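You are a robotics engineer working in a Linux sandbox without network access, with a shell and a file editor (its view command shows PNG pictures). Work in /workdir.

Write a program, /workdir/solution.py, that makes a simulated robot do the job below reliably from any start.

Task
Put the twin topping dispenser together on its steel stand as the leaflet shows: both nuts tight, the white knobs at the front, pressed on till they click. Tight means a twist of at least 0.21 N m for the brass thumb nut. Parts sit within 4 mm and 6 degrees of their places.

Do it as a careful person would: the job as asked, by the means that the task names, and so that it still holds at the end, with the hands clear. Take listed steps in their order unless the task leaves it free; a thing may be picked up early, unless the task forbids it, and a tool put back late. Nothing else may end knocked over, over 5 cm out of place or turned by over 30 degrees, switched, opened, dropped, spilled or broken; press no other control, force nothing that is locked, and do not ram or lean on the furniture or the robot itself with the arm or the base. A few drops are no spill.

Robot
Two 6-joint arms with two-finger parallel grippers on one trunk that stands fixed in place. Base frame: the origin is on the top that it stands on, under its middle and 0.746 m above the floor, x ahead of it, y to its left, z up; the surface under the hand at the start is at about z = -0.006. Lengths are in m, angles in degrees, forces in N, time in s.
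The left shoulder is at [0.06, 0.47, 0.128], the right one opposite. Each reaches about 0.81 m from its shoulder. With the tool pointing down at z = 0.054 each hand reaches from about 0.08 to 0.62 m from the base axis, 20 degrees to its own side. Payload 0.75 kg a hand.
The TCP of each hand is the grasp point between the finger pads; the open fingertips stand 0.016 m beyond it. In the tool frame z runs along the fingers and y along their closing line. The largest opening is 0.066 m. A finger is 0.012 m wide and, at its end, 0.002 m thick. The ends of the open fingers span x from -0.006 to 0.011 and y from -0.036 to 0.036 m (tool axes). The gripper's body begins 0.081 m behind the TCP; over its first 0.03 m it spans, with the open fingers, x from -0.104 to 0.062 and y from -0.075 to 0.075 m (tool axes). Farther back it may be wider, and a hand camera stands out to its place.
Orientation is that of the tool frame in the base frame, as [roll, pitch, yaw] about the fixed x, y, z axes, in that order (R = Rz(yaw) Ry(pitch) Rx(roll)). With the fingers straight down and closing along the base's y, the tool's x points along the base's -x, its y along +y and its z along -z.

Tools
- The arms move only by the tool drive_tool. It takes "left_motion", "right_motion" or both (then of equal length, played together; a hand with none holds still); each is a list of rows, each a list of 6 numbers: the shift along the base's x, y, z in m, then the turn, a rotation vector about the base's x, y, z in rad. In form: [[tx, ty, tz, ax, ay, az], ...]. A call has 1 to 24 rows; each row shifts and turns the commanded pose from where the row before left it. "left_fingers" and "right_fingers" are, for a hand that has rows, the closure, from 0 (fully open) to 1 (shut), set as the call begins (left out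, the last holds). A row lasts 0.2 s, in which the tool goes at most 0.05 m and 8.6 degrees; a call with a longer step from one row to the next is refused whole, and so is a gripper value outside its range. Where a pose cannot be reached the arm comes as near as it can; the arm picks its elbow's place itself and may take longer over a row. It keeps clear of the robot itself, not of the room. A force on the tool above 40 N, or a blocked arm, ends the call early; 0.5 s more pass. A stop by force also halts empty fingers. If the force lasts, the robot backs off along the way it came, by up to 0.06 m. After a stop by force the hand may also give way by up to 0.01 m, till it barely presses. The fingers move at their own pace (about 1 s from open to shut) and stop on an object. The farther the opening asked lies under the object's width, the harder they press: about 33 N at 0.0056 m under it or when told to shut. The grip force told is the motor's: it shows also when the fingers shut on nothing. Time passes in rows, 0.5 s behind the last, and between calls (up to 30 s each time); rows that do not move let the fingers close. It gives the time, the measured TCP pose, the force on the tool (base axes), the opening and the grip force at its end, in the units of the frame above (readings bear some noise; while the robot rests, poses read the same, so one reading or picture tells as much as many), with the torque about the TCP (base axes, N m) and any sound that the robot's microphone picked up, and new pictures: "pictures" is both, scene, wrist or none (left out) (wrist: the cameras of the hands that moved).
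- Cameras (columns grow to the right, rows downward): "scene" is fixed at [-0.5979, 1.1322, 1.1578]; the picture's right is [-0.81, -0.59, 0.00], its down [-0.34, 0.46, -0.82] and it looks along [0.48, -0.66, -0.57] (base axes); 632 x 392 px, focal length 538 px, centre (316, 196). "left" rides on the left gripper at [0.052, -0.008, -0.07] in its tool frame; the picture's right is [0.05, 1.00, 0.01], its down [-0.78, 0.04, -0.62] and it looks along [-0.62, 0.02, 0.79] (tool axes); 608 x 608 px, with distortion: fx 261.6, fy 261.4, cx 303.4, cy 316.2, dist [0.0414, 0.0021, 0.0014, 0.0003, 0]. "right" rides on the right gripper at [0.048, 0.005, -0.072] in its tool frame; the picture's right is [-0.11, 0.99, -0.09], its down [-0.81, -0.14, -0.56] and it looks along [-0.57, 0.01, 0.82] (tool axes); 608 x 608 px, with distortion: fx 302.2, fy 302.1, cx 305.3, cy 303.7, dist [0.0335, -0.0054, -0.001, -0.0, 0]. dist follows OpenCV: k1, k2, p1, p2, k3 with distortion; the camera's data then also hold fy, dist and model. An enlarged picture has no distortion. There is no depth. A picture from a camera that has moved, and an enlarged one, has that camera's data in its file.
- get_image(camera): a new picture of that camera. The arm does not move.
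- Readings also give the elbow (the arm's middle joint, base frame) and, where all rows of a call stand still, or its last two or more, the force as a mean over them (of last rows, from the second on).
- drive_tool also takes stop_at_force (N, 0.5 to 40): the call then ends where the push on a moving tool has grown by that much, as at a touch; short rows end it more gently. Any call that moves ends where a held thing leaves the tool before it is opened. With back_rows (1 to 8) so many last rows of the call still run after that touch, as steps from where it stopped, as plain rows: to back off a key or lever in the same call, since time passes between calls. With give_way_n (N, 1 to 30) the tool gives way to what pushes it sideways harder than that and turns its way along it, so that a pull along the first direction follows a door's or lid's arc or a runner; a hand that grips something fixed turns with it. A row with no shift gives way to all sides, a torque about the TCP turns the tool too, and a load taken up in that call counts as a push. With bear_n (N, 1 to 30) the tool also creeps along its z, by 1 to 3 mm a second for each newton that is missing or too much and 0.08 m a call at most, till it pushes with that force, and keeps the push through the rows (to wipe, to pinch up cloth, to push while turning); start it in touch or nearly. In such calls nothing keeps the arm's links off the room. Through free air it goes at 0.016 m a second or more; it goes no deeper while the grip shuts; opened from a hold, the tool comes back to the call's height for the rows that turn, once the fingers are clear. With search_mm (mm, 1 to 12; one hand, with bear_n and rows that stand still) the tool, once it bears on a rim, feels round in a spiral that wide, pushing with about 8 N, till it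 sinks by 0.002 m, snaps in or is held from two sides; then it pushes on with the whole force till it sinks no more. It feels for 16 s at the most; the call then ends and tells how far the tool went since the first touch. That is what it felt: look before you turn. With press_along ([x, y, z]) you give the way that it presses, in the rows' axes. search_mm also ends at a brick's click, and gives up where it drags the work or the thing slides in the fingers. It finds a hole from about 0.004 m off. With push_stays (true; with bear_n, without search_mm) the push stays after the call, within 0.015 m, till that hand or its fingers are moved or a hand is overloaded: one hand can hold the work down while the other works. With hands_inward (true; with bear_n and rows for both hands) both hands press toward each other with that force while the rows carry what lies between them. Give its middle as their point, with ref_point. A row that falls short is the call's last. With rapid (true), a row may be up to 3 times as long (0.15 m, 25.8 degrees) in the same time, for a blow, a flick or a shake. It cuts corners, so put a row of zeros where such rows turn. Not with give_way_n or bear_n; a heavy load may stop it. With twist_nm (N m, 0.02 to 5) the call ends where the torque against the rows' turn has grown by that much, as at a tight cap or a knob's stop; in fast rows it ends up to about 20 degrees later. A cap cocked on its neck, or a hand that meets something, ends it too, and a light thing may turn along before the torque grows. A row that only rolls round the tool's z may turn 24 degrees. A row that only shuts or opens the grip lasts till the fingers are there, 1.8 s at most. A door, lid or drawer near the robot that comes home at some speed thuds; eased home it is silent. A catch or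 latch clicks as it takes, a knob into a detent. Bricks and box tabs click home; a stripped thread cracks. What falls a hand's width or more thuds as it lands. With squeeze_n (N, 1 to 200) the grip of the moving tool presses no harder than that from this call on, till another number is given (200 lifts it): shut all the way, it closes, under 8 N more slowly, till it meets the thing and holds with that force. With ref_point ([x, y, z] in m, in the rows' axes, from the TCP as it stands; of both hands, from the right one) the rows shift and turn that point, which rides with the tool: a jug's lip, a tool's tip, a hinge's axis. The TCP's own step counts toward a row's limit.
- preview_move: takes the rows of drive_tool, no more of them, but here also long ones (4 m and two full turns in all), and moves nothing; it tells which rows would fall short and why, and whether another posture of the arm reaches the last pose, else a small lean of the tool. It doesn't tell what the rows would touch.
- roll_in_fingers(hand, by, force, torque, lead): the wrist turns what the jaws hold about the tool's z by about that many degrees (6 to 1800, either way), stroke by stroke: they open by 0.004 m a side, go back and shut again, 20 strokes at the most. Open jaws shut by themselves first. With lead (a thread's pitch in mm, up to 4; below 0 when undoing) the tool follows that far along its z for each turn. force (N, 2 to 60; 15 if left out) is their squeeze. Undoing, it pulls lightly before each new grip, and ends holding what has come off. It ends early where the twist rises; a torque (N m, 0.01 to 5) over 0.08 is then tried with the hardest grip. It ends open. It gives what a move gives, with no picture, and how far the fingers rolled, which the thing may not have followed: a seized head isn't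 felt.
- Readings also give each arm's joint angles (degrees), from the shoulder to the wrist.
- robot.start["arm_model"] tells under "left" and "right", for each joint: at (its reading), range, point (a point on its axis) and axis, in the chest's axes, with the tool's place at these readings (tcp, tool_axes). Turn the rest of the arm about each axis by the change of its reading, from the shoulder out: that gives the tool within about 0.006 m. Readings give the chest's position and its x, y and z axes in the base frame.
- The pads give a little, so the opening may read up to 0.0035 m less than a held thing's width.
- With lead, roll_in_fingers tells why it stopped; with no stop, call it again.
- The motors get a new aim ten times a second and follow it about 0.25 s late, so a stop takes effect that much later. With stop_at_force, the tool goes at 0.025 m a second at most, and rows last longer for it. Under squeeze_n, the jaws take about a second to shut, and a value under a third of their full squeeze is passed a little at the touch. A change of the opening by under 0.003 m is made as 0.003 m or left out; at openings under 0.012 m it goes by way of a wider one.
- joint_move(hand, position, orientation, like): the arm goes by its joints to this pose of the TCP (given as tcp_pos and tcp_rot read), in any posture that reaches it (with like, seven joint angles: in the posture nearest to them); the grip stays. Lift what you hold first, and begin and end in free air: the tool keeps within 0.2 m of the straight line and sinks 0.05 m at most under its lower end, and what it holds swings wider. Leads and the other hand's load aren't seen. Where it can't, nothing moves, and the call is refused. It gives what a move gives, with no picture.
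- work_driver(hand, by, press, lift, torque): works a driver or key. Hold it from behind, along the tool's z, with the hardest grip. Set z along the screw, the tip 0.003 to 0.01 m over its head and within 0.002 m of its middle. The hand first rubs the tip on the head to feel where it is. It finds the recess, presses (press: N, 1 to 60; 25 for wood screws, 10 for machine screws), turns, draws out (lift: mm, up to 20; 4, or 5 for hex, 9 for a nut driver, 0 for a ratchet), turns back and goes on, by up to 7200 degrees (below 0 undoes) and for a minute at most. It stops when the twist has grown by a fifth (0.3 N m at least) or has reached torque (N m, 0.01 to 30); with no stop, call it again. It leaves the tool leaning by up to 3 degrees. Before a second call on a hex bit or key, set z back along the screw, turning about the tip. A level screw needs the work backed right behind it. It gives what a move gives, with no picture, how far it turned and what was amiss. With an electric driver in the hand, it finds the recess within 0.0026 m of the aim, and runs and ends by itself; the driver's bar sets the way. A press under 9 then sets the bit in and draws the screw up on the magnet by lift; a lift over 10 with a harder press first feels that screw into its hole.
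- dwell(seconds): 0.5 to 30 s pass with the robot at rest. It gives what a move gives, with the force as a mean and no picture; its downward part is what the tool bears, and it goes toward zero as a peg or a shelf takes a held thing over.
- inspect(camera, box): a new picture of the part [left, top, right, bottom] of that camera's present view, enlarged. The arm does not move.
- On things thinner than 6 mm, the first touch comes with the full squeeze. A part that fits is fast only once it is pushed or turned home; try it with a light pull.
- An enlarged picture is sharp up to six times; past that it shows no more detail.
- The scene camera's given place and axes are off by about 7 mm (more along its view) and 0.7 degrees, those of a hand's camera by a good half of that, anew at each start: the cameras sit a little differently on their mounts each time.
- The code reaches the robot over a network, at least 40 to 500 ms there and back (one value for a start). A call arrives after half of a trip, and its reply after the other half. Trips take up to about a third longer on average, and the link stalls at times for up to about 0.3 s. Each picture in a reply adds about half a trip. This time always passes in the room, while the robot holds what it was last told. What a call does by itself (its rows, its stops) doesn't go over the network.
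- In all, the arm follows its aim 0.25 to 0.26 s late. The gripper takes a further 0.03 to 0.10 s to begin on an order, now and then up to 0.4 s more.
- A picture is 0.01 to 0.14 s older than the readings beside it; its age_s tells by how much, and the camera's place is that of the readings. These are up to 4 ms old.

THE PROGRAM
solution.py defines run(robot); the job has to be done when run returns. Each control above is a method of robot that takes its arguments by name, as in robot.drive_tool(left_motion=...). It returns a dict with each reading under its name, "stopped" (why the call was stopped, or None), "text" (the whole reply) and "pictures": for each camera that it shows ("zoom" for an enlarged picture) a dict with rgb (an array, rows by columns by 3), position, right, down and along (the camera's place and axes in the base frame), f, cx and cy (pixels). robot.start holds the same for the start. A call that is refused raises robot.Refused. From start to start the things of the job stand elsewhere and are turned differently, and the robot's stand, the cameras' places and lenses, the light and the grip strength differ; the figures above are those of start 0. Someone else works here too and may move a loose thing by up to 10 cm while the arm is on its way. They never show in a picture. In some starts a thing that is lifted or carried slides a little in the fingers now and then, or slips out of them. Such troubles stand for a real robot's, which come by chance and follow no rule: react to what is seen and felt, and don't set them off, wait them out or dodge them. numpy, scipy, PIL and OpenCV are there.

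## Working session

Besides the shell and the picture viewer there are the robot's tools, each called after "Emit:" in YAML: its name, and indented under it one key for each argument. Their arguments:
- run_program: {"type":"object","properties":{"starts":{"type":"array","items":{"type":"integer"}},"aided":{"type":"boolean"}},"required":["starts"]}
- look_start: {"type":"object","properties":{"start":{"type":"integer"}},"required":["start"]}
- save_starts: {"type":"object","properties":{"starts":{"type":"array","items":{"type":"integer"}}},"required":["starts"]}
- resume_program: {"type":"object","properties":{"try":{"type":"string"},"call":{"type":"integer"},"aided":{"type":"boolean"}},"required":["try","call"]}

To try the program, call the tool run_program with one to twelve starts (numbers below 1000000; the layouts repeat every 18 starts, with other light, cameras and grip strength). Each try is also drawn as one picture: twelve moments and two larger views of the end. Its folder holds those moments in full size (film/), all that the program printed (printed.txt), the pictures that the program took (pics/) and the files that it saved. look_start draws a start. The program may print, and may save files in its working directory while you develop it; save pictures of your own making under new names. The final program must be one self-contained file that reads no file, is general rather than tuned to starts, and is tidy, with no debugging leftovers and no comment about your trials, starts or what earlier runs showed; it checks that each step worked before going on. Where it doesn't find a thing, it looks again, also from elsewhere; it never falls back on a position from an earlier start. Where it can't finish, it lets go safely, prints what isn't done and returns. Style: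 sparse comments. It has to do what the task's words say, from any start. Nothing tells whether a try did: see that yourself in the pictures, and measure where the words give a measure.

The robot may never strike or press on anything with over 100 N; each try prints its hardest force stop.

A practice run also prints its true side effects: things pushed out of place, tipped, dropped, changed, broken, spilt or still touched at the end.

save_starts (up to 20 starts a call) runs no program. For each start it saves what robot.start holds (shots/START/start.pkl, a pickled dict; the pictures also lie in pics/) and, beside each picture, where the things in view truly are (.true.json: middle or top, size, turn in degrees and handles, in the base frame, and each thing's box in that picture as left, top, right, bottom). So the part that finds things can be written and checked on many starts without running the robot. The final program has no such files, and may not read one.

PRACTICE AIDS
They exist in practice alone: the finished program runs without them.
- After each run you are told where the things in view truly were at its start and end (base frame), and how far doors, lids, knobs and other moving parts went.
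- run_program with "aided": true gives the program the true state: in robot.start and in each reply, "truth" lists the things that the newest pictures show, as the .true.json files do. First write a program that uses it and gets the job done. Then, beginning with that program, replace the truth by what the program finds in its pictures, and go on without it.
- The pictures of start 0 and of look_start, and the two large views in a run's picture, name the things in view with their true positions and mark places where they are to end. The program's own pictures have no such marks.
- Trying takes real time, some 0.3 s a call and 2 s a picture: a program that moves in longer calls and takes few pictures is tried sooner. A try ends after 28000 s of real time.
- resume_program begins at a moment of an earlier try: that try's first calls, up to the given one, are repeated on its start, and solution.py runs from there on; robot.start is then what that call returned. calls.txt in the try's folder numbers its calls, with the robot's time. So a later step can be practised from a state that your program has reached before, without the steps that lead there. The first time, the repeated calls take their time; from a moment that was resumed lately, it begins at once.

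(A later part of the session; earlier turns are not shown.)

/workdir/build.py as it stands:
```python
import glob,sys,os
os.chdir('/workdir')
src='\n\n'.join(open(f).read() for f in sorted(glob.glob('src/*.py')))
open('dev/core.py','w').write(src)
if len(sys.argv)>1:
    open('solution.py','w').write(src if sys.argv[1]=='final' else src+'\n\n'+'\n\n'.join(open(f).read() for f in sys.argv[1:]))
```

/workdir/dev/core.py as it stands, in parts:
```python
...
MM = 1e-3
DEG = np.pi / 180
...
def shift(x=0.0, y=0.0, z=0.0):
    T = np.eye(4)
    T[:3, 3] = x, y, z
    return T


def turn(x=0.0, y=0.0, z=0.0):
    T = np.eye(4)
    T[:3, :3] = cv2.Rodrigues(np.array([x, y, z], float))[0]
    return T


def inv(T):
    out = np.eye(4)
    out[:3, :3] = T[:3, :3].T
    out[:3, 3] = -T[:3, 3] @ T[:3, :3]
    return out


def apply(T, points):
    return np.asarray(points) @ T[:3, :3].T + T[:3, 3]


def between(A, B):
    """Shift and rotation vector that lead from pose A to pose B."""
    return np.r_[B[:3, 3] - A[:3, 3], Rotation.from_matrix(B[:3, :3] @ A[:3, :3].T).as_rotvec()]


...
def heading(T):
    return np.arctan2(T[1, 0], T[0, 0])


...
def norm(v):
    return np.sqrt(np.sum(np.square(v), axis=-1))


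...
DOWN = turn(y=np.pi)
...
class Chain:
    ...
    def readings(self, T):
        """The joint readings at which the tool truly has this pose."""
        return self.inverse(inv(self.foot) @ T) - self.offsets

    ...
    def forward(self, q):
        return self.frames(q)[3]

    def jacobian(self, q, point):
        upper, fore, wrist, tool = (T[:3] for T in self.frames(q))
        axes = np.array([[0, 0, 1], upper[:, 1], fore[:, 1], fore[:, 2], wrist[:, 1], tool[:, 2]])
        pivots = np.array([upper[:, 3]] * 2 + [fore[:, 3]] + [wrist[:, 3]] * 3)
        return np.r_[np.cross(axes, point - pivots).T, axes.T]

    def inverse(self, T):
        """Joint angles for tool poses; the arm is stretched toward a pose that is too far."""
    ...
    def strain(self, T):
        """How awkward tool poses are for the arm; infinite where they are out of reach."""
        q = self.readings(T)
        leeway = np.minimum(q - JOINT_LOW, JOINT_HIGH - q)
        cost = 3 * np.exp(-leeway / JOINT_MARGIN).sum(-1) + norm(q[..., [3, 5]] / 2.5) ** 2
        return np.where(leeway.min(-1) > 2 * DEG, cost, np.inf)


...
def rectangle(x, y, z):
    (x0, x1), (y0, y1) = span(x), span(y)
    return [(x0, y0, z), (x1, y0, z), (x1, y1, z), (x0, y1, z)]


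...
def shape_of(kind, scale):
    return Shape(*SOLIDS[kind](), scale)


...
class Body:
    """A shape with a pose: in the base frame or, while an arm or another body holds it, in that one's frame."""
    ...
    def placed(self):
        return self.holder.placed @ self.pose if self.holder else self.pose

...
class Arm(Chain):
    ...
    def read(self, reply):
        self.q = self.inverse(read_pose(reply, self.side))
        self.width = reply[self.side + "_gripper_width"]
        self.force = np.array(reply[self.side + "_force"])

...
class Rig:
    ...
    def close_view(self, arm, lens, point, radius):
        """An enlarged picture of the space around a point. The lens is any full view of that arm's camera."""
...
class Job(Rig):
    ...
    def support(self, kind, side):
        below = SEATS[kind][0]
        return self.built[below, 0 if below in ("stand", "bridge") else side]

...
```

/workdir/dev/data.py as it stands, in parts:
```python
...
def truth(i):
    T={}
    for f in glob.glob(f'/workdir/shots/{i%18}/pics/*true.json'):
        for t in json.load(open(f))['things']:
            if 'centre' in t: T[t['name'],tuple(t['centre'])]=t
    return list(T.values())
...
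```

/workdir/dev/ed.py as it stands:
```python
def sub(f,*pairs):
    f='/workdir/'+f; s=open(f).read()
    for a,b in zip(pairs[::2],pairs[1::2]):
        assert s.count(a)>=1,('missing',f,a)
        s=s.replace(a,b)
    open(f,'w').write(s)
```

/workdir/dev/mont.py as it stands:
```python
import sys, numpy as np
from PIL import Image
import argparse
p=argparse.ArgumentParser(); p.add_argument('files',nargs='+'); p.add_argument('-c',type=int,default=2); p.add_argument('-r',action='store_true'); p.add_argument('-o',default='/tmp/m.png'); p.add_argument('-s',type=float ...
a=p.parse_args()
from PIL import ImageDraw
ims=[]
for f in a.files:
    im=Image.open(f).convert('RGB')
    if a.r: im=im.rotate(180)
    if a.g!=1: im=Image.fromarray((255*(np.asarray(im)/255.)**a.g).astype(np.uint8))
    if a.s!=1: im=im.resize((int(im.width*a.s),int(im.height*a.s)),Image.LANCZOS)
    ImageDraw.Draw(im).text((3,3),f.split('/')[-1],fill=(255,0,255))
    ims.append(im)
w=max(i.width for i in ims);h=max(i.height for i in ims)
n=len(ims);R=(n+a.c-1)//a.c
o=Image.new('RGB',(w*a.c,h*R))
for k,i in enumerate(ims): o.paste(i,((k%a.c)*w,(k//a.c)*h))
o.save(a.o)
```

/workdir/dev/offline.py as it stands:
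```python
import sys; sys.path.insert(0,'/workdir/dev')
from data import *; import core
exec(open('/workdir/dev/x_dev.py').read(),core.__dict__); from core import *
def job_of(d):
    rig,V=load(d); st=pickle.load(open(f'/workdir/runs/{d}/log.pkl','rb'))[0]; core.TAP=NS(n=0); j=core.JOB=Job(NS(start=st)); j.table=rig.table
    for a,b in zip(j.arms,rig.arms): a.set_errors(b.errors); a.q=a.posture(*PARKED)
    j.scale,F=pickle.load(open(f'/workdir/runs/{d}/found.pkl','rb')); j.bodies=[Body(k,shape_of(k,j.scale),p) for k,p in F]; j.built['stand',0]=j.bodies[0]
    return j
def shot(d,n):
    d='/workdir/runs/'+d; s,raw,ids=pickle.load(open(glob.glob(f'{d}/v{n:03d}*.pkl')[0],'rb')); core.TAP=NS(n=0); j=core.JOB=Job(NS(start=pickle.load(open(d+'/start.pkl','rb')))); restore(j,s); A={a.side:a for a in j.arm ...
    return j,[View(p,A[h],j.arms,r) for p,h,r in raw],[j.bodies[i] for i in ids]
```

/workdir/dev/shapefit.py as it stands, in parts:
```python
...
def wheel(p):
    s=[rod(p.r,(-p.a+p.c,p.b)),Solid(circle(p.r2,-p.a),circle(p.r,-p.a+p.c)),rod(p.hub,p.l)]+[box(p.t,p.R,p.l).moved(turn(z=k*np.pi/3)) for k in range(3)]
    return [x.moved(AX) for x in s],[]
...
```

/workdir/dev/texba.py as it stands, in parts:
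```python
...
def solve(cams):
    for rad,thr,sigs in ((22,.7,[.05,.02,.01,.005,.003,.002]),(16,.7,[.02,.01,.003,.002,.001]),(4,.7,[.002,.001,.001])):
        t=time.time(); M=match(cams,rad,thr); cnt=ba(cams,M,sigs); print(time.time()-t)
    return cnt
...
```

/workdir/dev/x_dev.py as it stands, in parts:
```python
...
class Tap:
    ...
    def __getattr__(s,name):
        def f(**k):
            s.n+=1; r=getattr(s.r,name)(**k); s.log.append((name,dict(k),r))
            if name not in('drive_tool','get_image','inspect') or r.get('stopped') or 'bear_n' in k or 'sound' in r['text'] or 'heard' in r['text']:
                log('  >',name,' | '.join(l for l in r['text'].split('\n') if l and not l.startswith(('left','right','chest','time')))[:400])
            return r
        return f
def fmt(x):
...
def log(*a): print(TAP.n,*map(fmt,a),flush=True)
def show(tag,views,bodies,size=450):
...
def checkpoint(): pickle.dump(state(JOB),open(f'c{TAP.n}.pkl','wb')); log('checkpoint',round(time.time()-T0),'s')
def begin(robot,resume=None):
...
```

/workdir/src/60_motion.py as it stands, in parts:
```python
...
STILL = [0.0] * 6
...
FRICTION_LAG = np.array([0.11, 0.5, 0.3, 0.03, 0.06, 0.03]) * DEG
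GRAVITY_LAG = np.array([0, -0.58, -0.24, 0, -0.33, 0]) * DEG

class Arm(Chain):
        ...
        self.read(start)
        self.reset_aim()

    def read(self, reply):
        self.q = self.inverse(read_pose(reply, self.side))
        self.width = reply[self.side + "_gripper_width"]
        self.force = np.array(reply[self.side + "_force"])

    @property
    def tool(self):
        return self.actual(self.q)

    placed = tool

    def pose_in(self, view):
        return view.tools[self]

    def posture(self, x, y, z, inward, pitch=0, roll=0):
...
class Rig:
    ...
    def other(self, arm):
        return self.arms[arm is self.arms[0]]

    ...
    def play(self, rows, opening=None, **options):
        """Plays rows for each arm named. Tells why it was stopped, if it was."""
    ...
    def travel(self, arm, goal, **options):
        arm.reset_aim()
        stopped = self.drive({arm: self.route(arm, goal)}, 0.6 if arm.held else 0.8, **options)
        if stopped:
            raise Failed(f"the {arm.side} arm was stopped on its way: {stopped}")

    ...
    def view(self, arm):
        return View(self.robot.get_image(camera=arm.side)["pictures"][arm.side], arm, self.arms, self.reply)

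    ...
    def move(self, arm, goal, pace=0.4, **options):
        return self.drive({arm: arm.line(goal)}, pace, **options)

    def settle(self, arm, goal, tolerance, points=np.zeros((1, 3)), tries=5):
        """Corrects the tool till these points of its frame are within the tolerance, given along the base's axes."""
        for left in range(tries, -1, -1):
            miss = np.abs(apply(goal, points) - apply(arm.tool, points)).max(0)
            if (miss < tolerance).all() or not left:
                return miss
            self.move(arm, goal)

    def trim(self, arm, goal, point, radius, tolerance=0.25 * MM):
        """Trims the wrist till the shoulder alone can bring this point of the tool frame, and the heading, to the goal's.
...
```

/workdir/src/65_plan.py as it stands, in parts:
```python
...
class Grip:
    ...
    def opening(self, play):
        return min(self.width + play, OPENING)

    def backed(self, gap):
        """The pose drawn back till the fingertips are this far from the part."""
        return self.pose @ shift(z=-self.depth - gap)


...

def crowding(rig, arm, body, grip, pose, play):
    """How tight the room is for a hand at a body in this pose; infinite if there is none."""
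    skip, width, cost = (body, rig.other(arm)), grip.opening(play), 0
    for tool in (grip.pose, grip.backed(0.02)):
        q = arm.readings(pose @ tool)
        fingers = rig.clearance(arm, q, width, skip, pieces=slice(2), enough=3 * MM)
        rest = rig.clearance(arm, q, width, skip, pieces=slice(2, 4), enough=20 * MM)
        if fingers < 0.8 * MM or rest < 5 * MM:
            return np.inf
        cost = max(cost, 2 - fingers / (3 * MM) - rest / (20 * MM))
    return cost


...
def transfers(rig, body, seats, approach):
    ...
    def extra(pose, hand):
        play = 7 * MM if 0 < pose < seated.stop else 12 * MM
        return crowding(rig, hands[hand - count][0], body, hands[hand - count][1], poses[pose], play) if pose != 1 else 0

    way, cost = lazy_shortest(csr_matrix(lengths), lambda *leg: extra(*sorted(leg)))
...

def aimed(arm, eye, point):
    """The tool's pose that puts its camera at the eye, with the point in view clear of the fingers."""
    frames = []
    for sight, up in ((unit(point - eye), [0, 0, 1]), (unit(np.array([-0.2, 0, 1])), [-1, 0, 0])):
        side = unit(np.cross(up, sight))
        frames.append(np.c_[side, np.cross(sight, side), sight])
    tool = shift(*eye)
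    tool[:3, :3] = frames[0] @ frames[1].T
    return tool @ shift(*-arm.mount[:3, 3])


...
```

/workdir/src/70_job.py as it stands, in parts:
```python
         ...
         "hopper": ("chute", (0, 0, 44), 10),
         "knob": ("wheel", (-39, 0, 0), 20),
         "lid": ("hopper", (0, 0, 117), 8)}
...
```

```bash
cd /workdir
cat > /tmp/e.py <<'EOF'
import sys; sys.path.insert(0,'/workdir/dev')
from ed import sub
sub('src/65_plan.py','def aimed(','''def backing_pose(rig, arm, wheel):
    """A pose that puts an arm's shut fingertips behind the rear end of a wheel's shaft, and its cost."""
    rear = shift(*apply(wheel.placed, (wheel.shape.high[0], 0, 0))) @ turn(z=heading(wheel.placed))
    tips = np.array(rectangle((-3, 6.3), 2, 16)) * MM
    poses, costs = [], []
    for swing, pitch, roll in itertools.product(range(0, 61, 10), range(-10, 51, 10), range(0, 360, 30)):
        pose = turn(z=arm.out * swing * DEG) @ turn(y=(90 - pitch) * DEG) @ DOWN @ turn(z=roll * DEG)
        corners = apply(pose, tips)
        poses.append(rear @ shift(*-corners[corners[:, 0] < corners[:, 0].min() + MM].mean(0)) @ pose)
        costs.append(1 + pose[0, 2])
    costs, best = costs + arm.strain(np.array(poses)), (None, np.inf)
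    for i in np.argsort(costs):
        if costs[i] < best[1]:
            cost = costs[i] + crowding(rig, arm, wheel, [shift(*rear[:3, 0] * gap) @ poses[i] for gap in (3 * MM, 25 * MM)], 0)
            best = min(best, (poses[i], cost), key=lambda option: option[1])
    return best


def aimed(''','''def crowding(rig, arm, body, grip, pose, play):
    """How tight the room is for a hand at a body in this pose; infinite if there is none."""
    skip, width, cost = (body, rig.other(arm)), grip.opening(play), 0
    for tool in (grip.pose, grip.backed(0.02)):
        q = arm.readings(pose @ tool)
''','''def crowding(rig, arm, body, tools, width):
    """How tight the room is for a hand that works on a body in these poses; infinite if there is none."""
    skip, cost = (body, rig.other(arm)), 0
    for q in map(arm.readings, tools):
''','''        play = 7 * MM if 0 < pose < seated.stop else 12 * MM
        return crowding(rig, hands[hand - count][0], body, hands[hand - count][1], poses[pose], play) if pose != 1 else 0
''','''        if pose == 1:
            return 0
        arm, grip = hands[hand - count]
        width = grip.opening(7 * MM if 0 < pose < seated.stop else 12 * MM)
        return crowding(rig, arm, body, poses[pose] @ [grip.pose, grip.backed(0.02)], width)
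''')
sub('src/60_motion.py','''    @property
    def lag(self):''','''    def rows_to(self, aims, count):
        row = between(self.aim, self.forward(aims)) / count
        self.aim = self.forward(aims)
        return [row.tolist()] * count

    @property
    def lag(self):''','GRAVITY_LAG =','STIFFNESS = np.array([43, 265, 227, 78, 37, 10.4])\nGRAVITY_LAG =')
EOF
python3 /tmp/e.py; cat > dev/x_a.py <<'EOF'
def run(robot):
    job=begin(robot,('018_start2',544)); side=-1; arm,back=job.arms; body=arm.held; wheel=job.support('knob',side)
    u=job.bodies[0].pose[:3,0]
    job.move(arm,shift(*u*.007)@arm.tool,.06,touching=True)
    pose,c=backing_pose(job,back,wheel); log(c,pose[:3,2],(back.readings(pose)/DEG).round().tolist())
    job.travel(back,back.readings(shift(*u*.025)@pose),opening=0)
    job.move(back,shift(*u*.005)@pose,.15); log(job.settle(back,shift(*u*.005)@pose,MM))
    job.move(back,pose,.06,touching=True); checkpoint()
    show('back',[job.view(a) for a in job.arms],[wheel])
    T={a:a.tool for a in job.arms}; A0={a:a.inverse(a.aim) for a in job.arms}; P={arm:body.placed[:3,3],back:apply(wheel.placed,(.026,0,0))}
    J={a:a.jacobian(a.q+a.offsets,P[a]) for a in job.arms}; trim={a:np.zeros(6) for a in job.arms}; hist=[A0]; Q0={a:a.q for a in job.arms}
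    for F in np.arange(1.5,28,1.5):
        aims={a:A0[a]+J[a][:3].T@(u*F*(1 if a is arm else -1))/STIFFNESS+np.linalg.solve(J[a],trim[a]) for a in job.arms}; hist.append(aims)
        s=job.play({a:a.rows_to(aims[a],3)+[STILL] for a in job.arms})
        E={a:np.r_[apply(a.tool@inv(T[a]),P[a])-P[a],between(T[a],a.tool)[3:]] for a in job.arms}
        log(F,*[x for a in job.arms for x in (E[a],list(a.force),(-a.jacobian(a.q,a.forward(a.q)[:3,3]).T@np.r_[a.force,job.reply[a.side+'_ft_torque']]).round(1).tolist())])
        if s or 'click' in job.reply['text'] or norm(E[back][:3])>.012: break
        for a in job.arms:
            e=E[a].copy()
            if a is arm: e[:3]+=u*((E[back][:3]-e[:3])@u)
            dead=np.repeat([.7*MM,.5*DEG],3); trim[a]-=.7*(e-np.clip(e,-dead,dead))
    print(job.reply['text'][-300:],list(job.reply))
    show('press',[job.view(a) for a in job.arms],[wheel])
    if not s: job.play({a:sum((a.rows_to(h[a],1) for h in hist[::-1]),[]) for a in job.arms})
    log(between(T[arm],arm.tool),between(T[back],back.tool))
    show('after',[job.view(a) for a in job.arms],[wheel])
EOF
python3 build.py dev/x_dev.py dev/x_a.py; cat > /tmp/t.py <<'EOF'
import sys; sys.path.insert(0,'/workdir/dev')
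from offline import *
j,V,B=shot('018_start2',540)
j.bodies=[b for b in j.bodies if b in j.built.values()]; j.arms[0].held=None
for i in range(18):
    T=truth(i); st=[t for t in T if t['name']=='dispenser stand']; lf=[t for t in T if t['name']=='leaflet']
    if not st: print(i,'no stand'); continue
    j.bodies[0].pose=shift(*st[0]['centre'][:2],j.table)@turn(z=(st[0]['yaw']+90)*DEG); j.bodies=[b for b in j.bodies if b.kind!='leaflet']
    for t in lf: j.bodies.append(Body('leaflet',shape_of('leaflet',round(max(t['size'])/.41,2)),shift(*t['centre'][:2],j.table)@turn(z=(t['yaw']+90)*DEG)))
    print(i,st[0]['centre'][:2],st[0]['yaw'],[(t['centre'][:2],t['yaw']) for t in lf],[f'{a.side[0]}{s}:{backing_pose(j,a,j.built["wheel",s])[1]:.1f}' for a in j.arms for s in (1,-1)],sorted({(t['name'].split()[-1],t['tilt']) for t in T if t.get('tilt',0)}))
EOF
python3 /tmp/t.py
```

```text
0 no stand
1 [0.374, 0.061] -85.0 [] ['l1:0.8', 'l-1:1.7', 'r1:inf', 'r-1:1.6'] [('knob', 90), ('wheel', 90)]
2 no stand
3 [0.39, 0.029] -93.0 [] ['l1:1.4', 'l-1:inf', 'r1:inf', 'r-1:1.2'] [('knob', 90), ('wheel', 90)]
4 [0.385, 0.073] -90.0 [] ['l1:0.9', 'l-1:2.4', 'r1:inf', 'r-1:1.4'] [('knob', 90), ('wheel', 90)]
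5 [0.308, 0.039] -85.0 [] ['l1:0.6', 'l-1:1.1', 'r1:4.4', 'r-1:0.9'] [('knob', 90), ('wheel', 90)]
6 [0.369, 0.044] -83.0 [] ['l1:0.8', 'l-1:1.7', 'r1:inf', 'r-1:1.5'] [('knob', 90), ('wheel', 90)]
7 no stand
8 no stand
9 no stand
10 no stand
11 [0.365, 0.088] -81.0 [] ['l1:0.7', 'l-1:1.2', 'r1:inf', 'r-1:2.9'] [('knob', 90), ('wheel', 90)]
12 [0.376, -0.027] -96.0 [] ['l1:1.7', 'l-1:inf', 'r1:2.2', 'r-1:0.7'] [('knob', 90), ('wheel', 90)]
13 [0.367, -0.039] -81.0 [] ['l1:0.8', 'l-1:4.9', 'r1:inf', 'r-1:1.1'] [('knob', 90), ('wheel', 90)]
14 [0.366, 0.013] -93.0 [] ['l1:1.1', 'l-1:inf', 'r1:4.3', 'r-1:0.8'] [('knob', 90), ('wheel', 90)]
15 no stand
16 [0.337, -0.029] -98.0 [] ['l1:1.5', 'l-1:inf', 'r1:1.3', 'r-1:0.6'] [('knob', 90), ('wheel', 90)]
17 [0.392, 0.068] -91.0 [] ['l1:1.0', 'l-1:3.4', 'r1:inf', 'r-1:1.4'] [('knob', 90), ('wheel', 90)]
```

Emit:
resume_program:
  try: "018_start2"
  call: 544

```text
start 2: the program ran to its end; ended at 1475 s after 24 calls; force stops 0; side effects: topping paddle1 is still touched; topping knob1 is still touched; topping hopper1 is still touched; picture: runs/019_start2/film.png
truly, at the start (base frame, m): spill dish middle [0.23, -0.296, 0.002], turned -73.0 degrees; dispenser bridge middle [0.167, 0.036, 0.008], turned 89.0 degrees; topping chute middle [0.299, 0.213, 0.019], turned -56.0 degrees; paddle wheel middle [0.187, 0.313, 0.013], turned -101.0 degrees; topping hopper middle [0.436, 0.23, 0.055], turned 166.0 degrees; hopper lid middle [0.297, 0.455, 0.006], turned -61.0 degrees; topping chute middle [0.05, -0.272, 0.019], turned -132.0 degrees; paddle wheel middle [0.424, -0.25, 0.013], turned -85.0 degrees; topping hopper middle [0.46, 0.013, 0.055], turned 102.0 degrees; hopper lid middle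 [0.435, -0.451, 0.006], turned -174.0 degrees; brass thumb nut middle [0.077, 0.121, 0.0], turned -111.0 degrees; paddle knob middle [0.03, 0.309, 0.014], turned 104.0 degrees; brass thumb nut middle [0.272, -0.21, 0.0], turned -78.0 degrees; paddle knob middle [0.047, 0.242, 0.014], turned -68.0 degrees; leaflet middle [0.615, -0.273, 0.115], turned -81.0 degrees
truly, at the end (base frame, m): spill dish middle [0.295, 0.008, 0.015], turned -84.0 degrees; dispenser bridge middle [0.294, 0.007, 0.101], turned 96.0 degrees; topping chute middle [0.289, 0.056, 0.108], turned -84.0 degrees; paddle wheel middle [0.278, 0.056, 0.133], turned -84.0 degrees; topping hopper middle [0.289, 0.056, 0.187], turned -84.0 degrees; hopper lid middle [0.297, 0.455, 0.006], turned -61.0 degrees; topping chute middle [0.299, -0.042, 0.108], turned -85.0 degrees; paddle wheel middle [0.29, -0.042, 0.133], turned -85.0 degrees; topping hopper middle [0.298, -0.041, 0.187], turned 95.0 degrees; hopper lid middle [0.435, -0.451, 0.006], turned -174.0 degrees; paddle knob middle [0.03, 0.309, 0.014], turned 104.0 degrees; brass thumb nut middle [0.307, -0.116, 0.113], turned -161.0 degrees; paddle knob middle [0.254, -0.045, 0.133], turned -84.0 degrees; dispenser stand middle [0.293, 0.007, 0.054], turned -84.0 degrees; bridge rest middle [0.162, 0.007, -0.002], turned -89.0 degrees; leaflet middle [0.615, -0.273, 0.115], turned -81.0 degrees
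545 0.74 [-663.3 665.6 -342.0] [36.0, 38.0, 77.0, 66.0, 88.0, 2.0]
553 [0.3 0.0 0.1]
554 checkpoint 30 s
557 1.5 [5.3 1.9 -0.1 | -0.0 -0.0 0.5] [-0.8, -8.7, -2.0] [2.0, -1.2, 1.3, -0.3, 1.6, 0.0] [-1.2 -0.2 0.2 | 0.3 -0.1 -0.2] [5.9, 3.2, -2.9] [1.8, -1.3, 0.8, 0.0, 1.7, 0.0]
558 3 [5.2 2.1 -0.4 | 0.3 -0.1 0.3] [-3.0, -4.2, -2.8] [2.5, -1.5, 0.0, 0.1, 1.2, -0.0] [-1.4 -0.6 0.4 | 0.3 -0.1 -0.0] [6.3, 2.0, -2.7] [2.3, -1.2, 0.7, 0.1, 1.6, -0.0]
559 4.5 [5.5 2.4 -0.1 | 0.5 -0.3 0.4] [-5.1, -0.6, -2.2] [3.0, -1.1, -0.6, 0.4, 1.0, -0.1] [-0.9 -0.7 1.4 | 0.3 -0.0 0.2] [10.5, 2.4, -3.2] [4.0, -1.4, 1.3, 0.1, 2.3, 0.0]
560 6 [8.6 3.2 0.8 | 0.4 -0.5 0.8] [-7.5, -8.3, -1.8] [5.6, -1.0, 1.3, 0.0, 2.4, 0.0] [-1.1 -2.0 1.9 | 0.1 0.3 0.2] [10.2, 1.1, -3.9] [4.3, -1.7, 1.0, 0.3, 2.3, 0.0]
561 7.5 [8.7 3.2 0.7 | 0.5 -0.6 0.6] [-10.4, -5.6, -1.0] [6.6, -0.6, 0.8, 0.3, 2.2, 0.0] [-1.1 -2.0 4.5 | 0.7 0.2 0.6] [10.7, -1.1, -0.4] [5.0, -0.1, 1.6, 0.1, 1.8, 0.0]
562 9 [8.7 3.1 0.7 | 0.6 -0.6 0.7] [-13.3, -4.0, -2.1] [7.5, -1.2, -0.0, 0.7, 1.9, -0.0] [-1.0 -1.9 4.4 | 0.6 0.2 0.6] [13.4, -1.2, -0.4] [5.9, -0.3, 1.9, -0.1, 1.7, -0.0]
563 10.5 [8.8 3.0 0.7 | 0.6 -0.6 0.7] [-17.3, -1.0, -2.6] [9.1, -1.4, -0.9, 1.1, 1.9, -0.0] [-1.0 -1.7 4.5 | 0.8 0.0 0.6] [15.8, -2.0, 1.1] [7.2, 0.5, 2.6, -0.2, 2.1, -0.0]
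564   > drive_tool stops so far: 1 | stopped in row 3 (left hand): the arm was blocked; the commanded pose is now the measured one
564 12 [8.9 3.6 0.9 | 0.7 -0.5 0.7] [0.7, 3.5, -0.5] [-0.9, -0.2, -0.9, 0.3, -0.4, 0.0] [-0.8 -2.2 5.2 | 0.9 0.1 0.6] [-2.8, -2.9, -0.2] [-0.5, -0.1, -0.8, 0.4, -0.8, 0.0]
140.0, -200.0]
right joints allow a turn about the tool's z of: [170.0, -170.0]
chest position: [-0.0001, -0.0, 0.1279]
chest axes: [[1.0, 0.0001, 0.0], [-0.0001, 1.0, 0.0], [0.0, 0.0, 1.0]]
stops so far: 1
stopped in row 3 (left hand): the arm was blocked; the commanded pose is now the measured one ['stopped', 'text', 'time', 'left_tcp_pos', 'left_tcp_rot', 'left_force', 'left_ft_torque', 'left_gripper_width', 'left_grasp_force', 'left_joint angles', 'left_elbow', 'right_tcp_pos', 'right_tcp_rot', 'right_force', 'right_ft_torque', 'right_gripper_width', 'right_grasp_force', 'right_joint angles', 'right_elbow', "left joints allow a turn about the tool's z of", "right joints allow a turn about the tool's z of", 'chest position', 'chest axes', 'stops so far', 'stopped in row 3 (left hand)', 'pictures']
566 [8.9 3.5 0.9 | 0.7 -0.5 0.7] [-0.7 -2.1 5.0 | 0.9 0.1 0.6]
```

```bash
cd /workdir && python3 dev/mont.py runs/019_start2/v556_back.jpg runs/019_start2/v568_after.jpg -c 1 -s 0.8 -o /tmp/a.png; python3 - <<'EOF'
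import cv2,numpy as np
im=cv2.imread('/workdir/runs/002_start0/pics/003_zoom.png')[::-1,::-1]
c=cv2.resize(im[60:320,290:608],None,fx=3,fy=3,interpolation=cv2.INTER_CUBIC)
a=cv2.imread('/tmp/a.png'); o=np.zeros((a.shape[0],a.shape[1]+c.shape[1],3),np.uint8); o[:,:a.shape[1]]=a; o[:c.shape[0],a.shape[1]:]=c; cv2.imwrite('/tmp/m.png',o)
EOF
```

```text
(no output)
```

View /tmp/m.png

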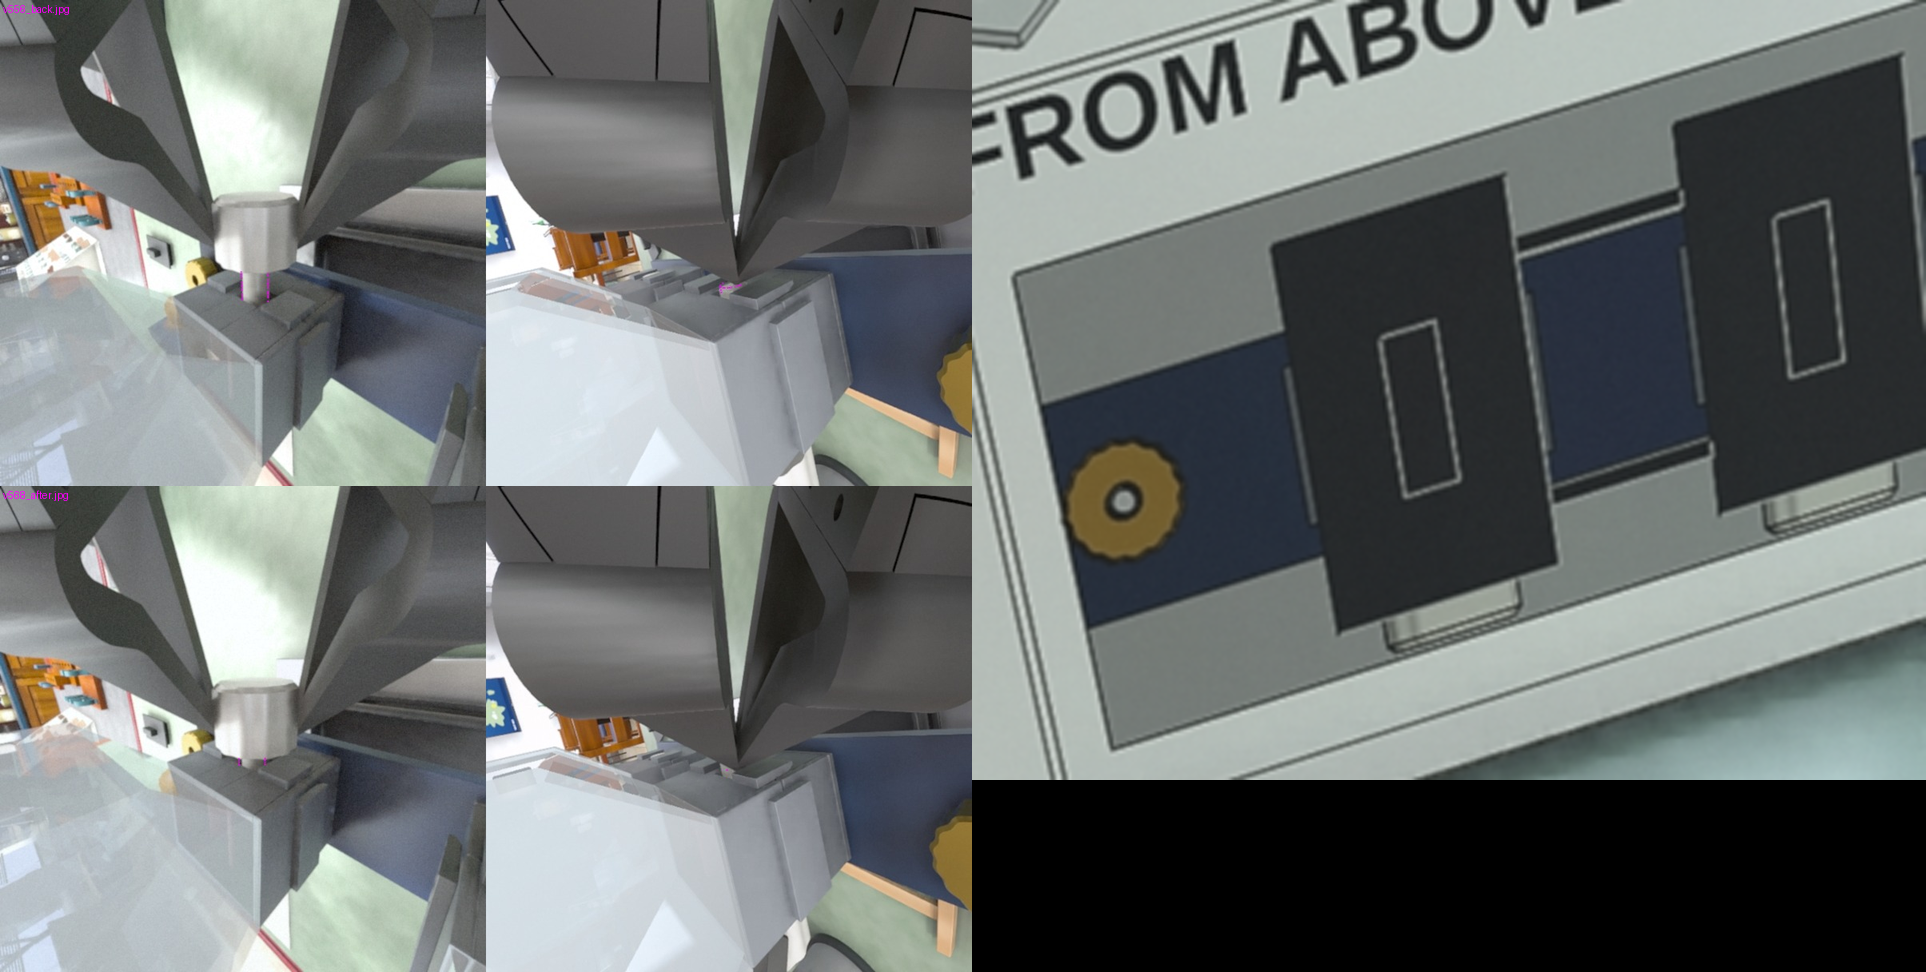

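```bash
cd /workdir
cat > /tmp/e.py <<'EOF'
import sys,re; sys.path.insert(0,'/workdir/dev')
from ed import sub
s=open('dev/x_dev.py').read()
a=s.index("            if name not in("); b=s.index("            return r\n")
s=s[:a]+"""            x=' | '.join(l for l in r['text'].split('\\n') if l and not l.startswith(('left_','right_','left joints','right joints','chest','time','stops so far')))
            if x and name not in('get_image','inspect'): log('  >',name,x[:400])
"""+s[b:]
open('dev/x_dev.py','w').write(s)
sub('src/70_job.py','(-39, 0, 0), 20)','(-46, 0, 0), 13)')
EOF
python3 /tmp/e.py; cat > dev/x_a.py <<'EOF'
def run(robot):
    job=begin(robot,('018_start2',544)); side=-1; arm,back=job.arms; body=arm.held; wheel=job.support('knob',side)
    u=job.bodies[0].pose[:3,0]
    job.move(arm,shift(*u*.007)@arm.tool,.06,touching=True)
    T=arm.tool; A0=arm.inverse(arm.aim); P=body.placed[:3,3]; a=arm
    J=a.jacobian(a.q+a.offsets,P); trim=np.zeros(6); hist=[A0]
    for F in np.arange(1,11,1):
        aims=A0+J[:3].T@(u*F)/STIFFNESS+np.linalg.solve(J,trim); hist.append(aims)
        s=job.play({a:a.rows_to(aims,2)+[STILL]*2})
        e=np.r_[apply(a.tool@inv(T),P)-P,between(T,a.tool)[3:]]
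        log(F,e,list(a.force),(-a.jacobian(a.q,a.forward(a.q)[:3,3]).T@np.r_[a.force,job.reply[a.side+'_ft_torque']]).round(1).tolist())
        if F in(3,7): show('p',[job.close_view(back,job.lenses[back],P,.09)],[wheel])
        if s or e[0]>.022: break
        e[:3]-=u*(e[:3]@u); dead=np.repeat([.7*MM,.5*DEG],3); trim-=.7*(e-np.clip(e,-dead,dead))
    show('p',[job.close_view(back,job.lenses[back],P,.09)],[wheel])
    if not s: job.play({a:sum((a.rows_to(h,1) for h in hist[::-1]),[])})
    log(between(T,arm.tool))
    show('p',[job.close_view(back,job.lenses[back],P,.09)],[wheel])
EOF
python3 build.py dev/x_dev.py dev/x_a.py
```

```text
(no output)
```

Emit:
resume_program:
  try: "018_start2"
  call: 544

```text
start 2: the program ran to its end; ended at 1459 s after 16 calls; force stops 0; side effects: topping knob1 is still touched; picture: runs/020_start2/film.png
truly, at the start (base frame, m): spill dish middle [0.23, -0.296, 0.002], turned -73.0 degrees; dispenser bridge middle [0.167, 0.036, 0.008], turned 89.0 degrees; topping chute middle [0.299, 0.213, 0.019], turned -56.0 degrees; paddle wheel middle [0.187, 0.313, 0.013], turned -101.0 degrees; topping hopper middle [0.436, 0.23, 0.055], turned 166.0 degrees; hopper lid middle [0.297, 0.455, 0.006], turned -61.0 degrees; topping chute middle [0.05, -0.272, 0.019], turned -132.0 degrees; paddle wheel middle [0.424, -0.25, 0.013], turned -85.0 degrees; topping hopper middle [0.46, 0.013, 0.055], turned 102.0 degrees; hopper lid middle [0.435, -0.451, 0.006], turned -174.0 degrees; brass thumb nut middle [0.077, 0.121, 0.0], turned -111.0 degrees; paddle knob middle [0.03, 0.309, 0.014], turned 104.0 degrees; brass thumb nut middle [0.272, -0.21, 0.0], turned -78.0 degrees; paddle knob middle [0.047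, 0.242, 0.014], turned -68.0 degrees; leaflet middle [0.615, -0.273, 0.115], turned -81.0 degrees
truly, at the end (base frame, m): spill dish middle [0.295, 0.008, 0.015], turned -84.0 degrees; dispenser bridge middle [0.294, 0.007, 0.101], turned 96.0 degrees; topping chute middle [0.289, 0.056, 0.108], turned -84.0 degrees; paddle wheel middle [0.278, 0.056, 0.133], turned -84.0 degrees; topping hopper middle [0.289, 0.056, 0.187], turned -84.0 degrees; hopper lid middle [0.297, 0.455, 0.006], turned -61.0 degrees; topping chute middle [0.3, -0.042, 0.108], turned -85.0 degrees; paddle wheel middle [0.289, -0.043, 0.133], turned -85.0 degrees; topping hopper middle [0.3, -0.042, 0.187], turned 95.0 degrees; hopper lid middle [0.435, -0.451, 0.006], turned -174.0 degrees; paddle knob middle [0.03, 0.309, 0.014], turned 104.0 degrees; brass thumb nut middle [0.307, -0.116, 0.113], turned -160.0 degrees; paddle knob middle [0.249, -0.047, 0.134], turned -84.0 degrees; dispenser stand middle [0.293, 0.007, 0.054], turned -84.0 degrees; bridge rest middle [0.162, 0.007, -0.002], turned -89.0 degrees; leaflet middle [0.615, -0.273, 0.115], turned -81.0 degrees
546 1 [1.7 0.5 0.3 | -0.1 -0.1 0.1] [-1.0, -6.7, -0.9] [1.9, -0.5, 1.3, -0.3, 1.4, -0.0]
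547 2 [1.9 0.6 0.4 | 0.0 -0.1 0.1] [-3.1, -10.3, -1.0] [3.4, -0.7, 1.9, -0.4, 2.0, -0.0]
548 3 [7.6 2.9 0.7 | 0.0 -0.3 0.8] [-1.2, -6.3, -2.5] [2.0, -1.4, 0.6, -0.1, 1.5, -0.0]
550 4 [11.3 4.0 1.5 | 0.1 -0.5 1.0] [-3.1, -7.6, -1.5] [3.0, -0.9, 1.1, -0.1, 1.6, 0.0]
551 5 [12.1 3.4 1.5 | 0.0 -0.4 0.9] [-5.4, -6.5, -0.7] [3.9, -0.6, 1.1, -0.0, 1.5, 0.0]
552 6 [12.2 3.3 1.4 | 0.1 -0.5 0.8] [-6.4, -2.7, -0.6] [3.8, -0.3, 0.4, 0.4, 1.2, 0.1]
553 7 [12.4 3.0 1.7 | 0.1 -0.6 0.8] [-9.0, -4.5, 0.1] [5.3, -0.0, 0.9, 0.3, 1.5, 0.1]
555 8 [12.5 2.9 1.9 | -0.0 -0.6 0.8] [-10.1, -4.5, 0.7] [6.0, 0.3, 1.1, 0.2, 1.7, 0.1]
556 9 [12.9 2.1 2.2 | -0.2 -0.6 0.7] [-11.6, -3.8, 1.3] [6.5, 0.6, 1.1, 0.3, 1.5, 0.1]
557 10 [13.7 1.9 3.2 | 0.0 -0.8 0.4] [-13.6, -0.6, 2.4] [7.4, 1.4, 0.9, 0.2, 1.6, 0.0]
559 [4.2 1.4 2.0 | -0.5 -0.1 0.5]
```

```bash
cd /workdir && ls && wc -l src/*.py dev/*.py && cat build.py
```

```text
build.py
dev
pics
runs
shots
solution.py
src
start0
   176 src/10_geom.py
   147 src/20_views.py
   116 src/30_shapes.py
    91 src/32_parts.py
    30 src/35_robot.py
   155 src/40_fit.py
   170 src/45_find.py
   273 src/60_motion.py
   187 src/65_plan.py
   216 src/70_job.py
  1579 dev/core.py
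    51 dev/data.py
    23 dev/data0.py
     6 dev/ed.py
    15 dev/fake.py
    37 dev/fitkin.py
    37 dev/fitkin2.py
    44 dev/kin0.py
    19 dev/mont.py
    11 dev/offline.py
    23 dev/pick_survey.py
    14 dev/plot.py
    93 dev/shapefit.py
    17 dev/t_find.py
    15 dev/t_plan.py
    79 dev/texba.py
    18 dev/x_a.py
    59 dev/x_dev.py
    28 dev/x_fric.py
    13 dev/x_fric2.py
    15 dev/x_survey.py
  3757 total
import glob,sys,os
os.chdir('/workdir')
src='\n\n'.join(open(f).read() for f in sorted(glob.glob('src/*.py')))
open('dev/core.py','w').write(src)
if len(sys.argv)>1:
    open('solution.py','w').write(src if sys.argv[1]=='final' else src+'\n\n'+'\n\n'.join(open(f).read() for f in sys.argv[1:]))
```

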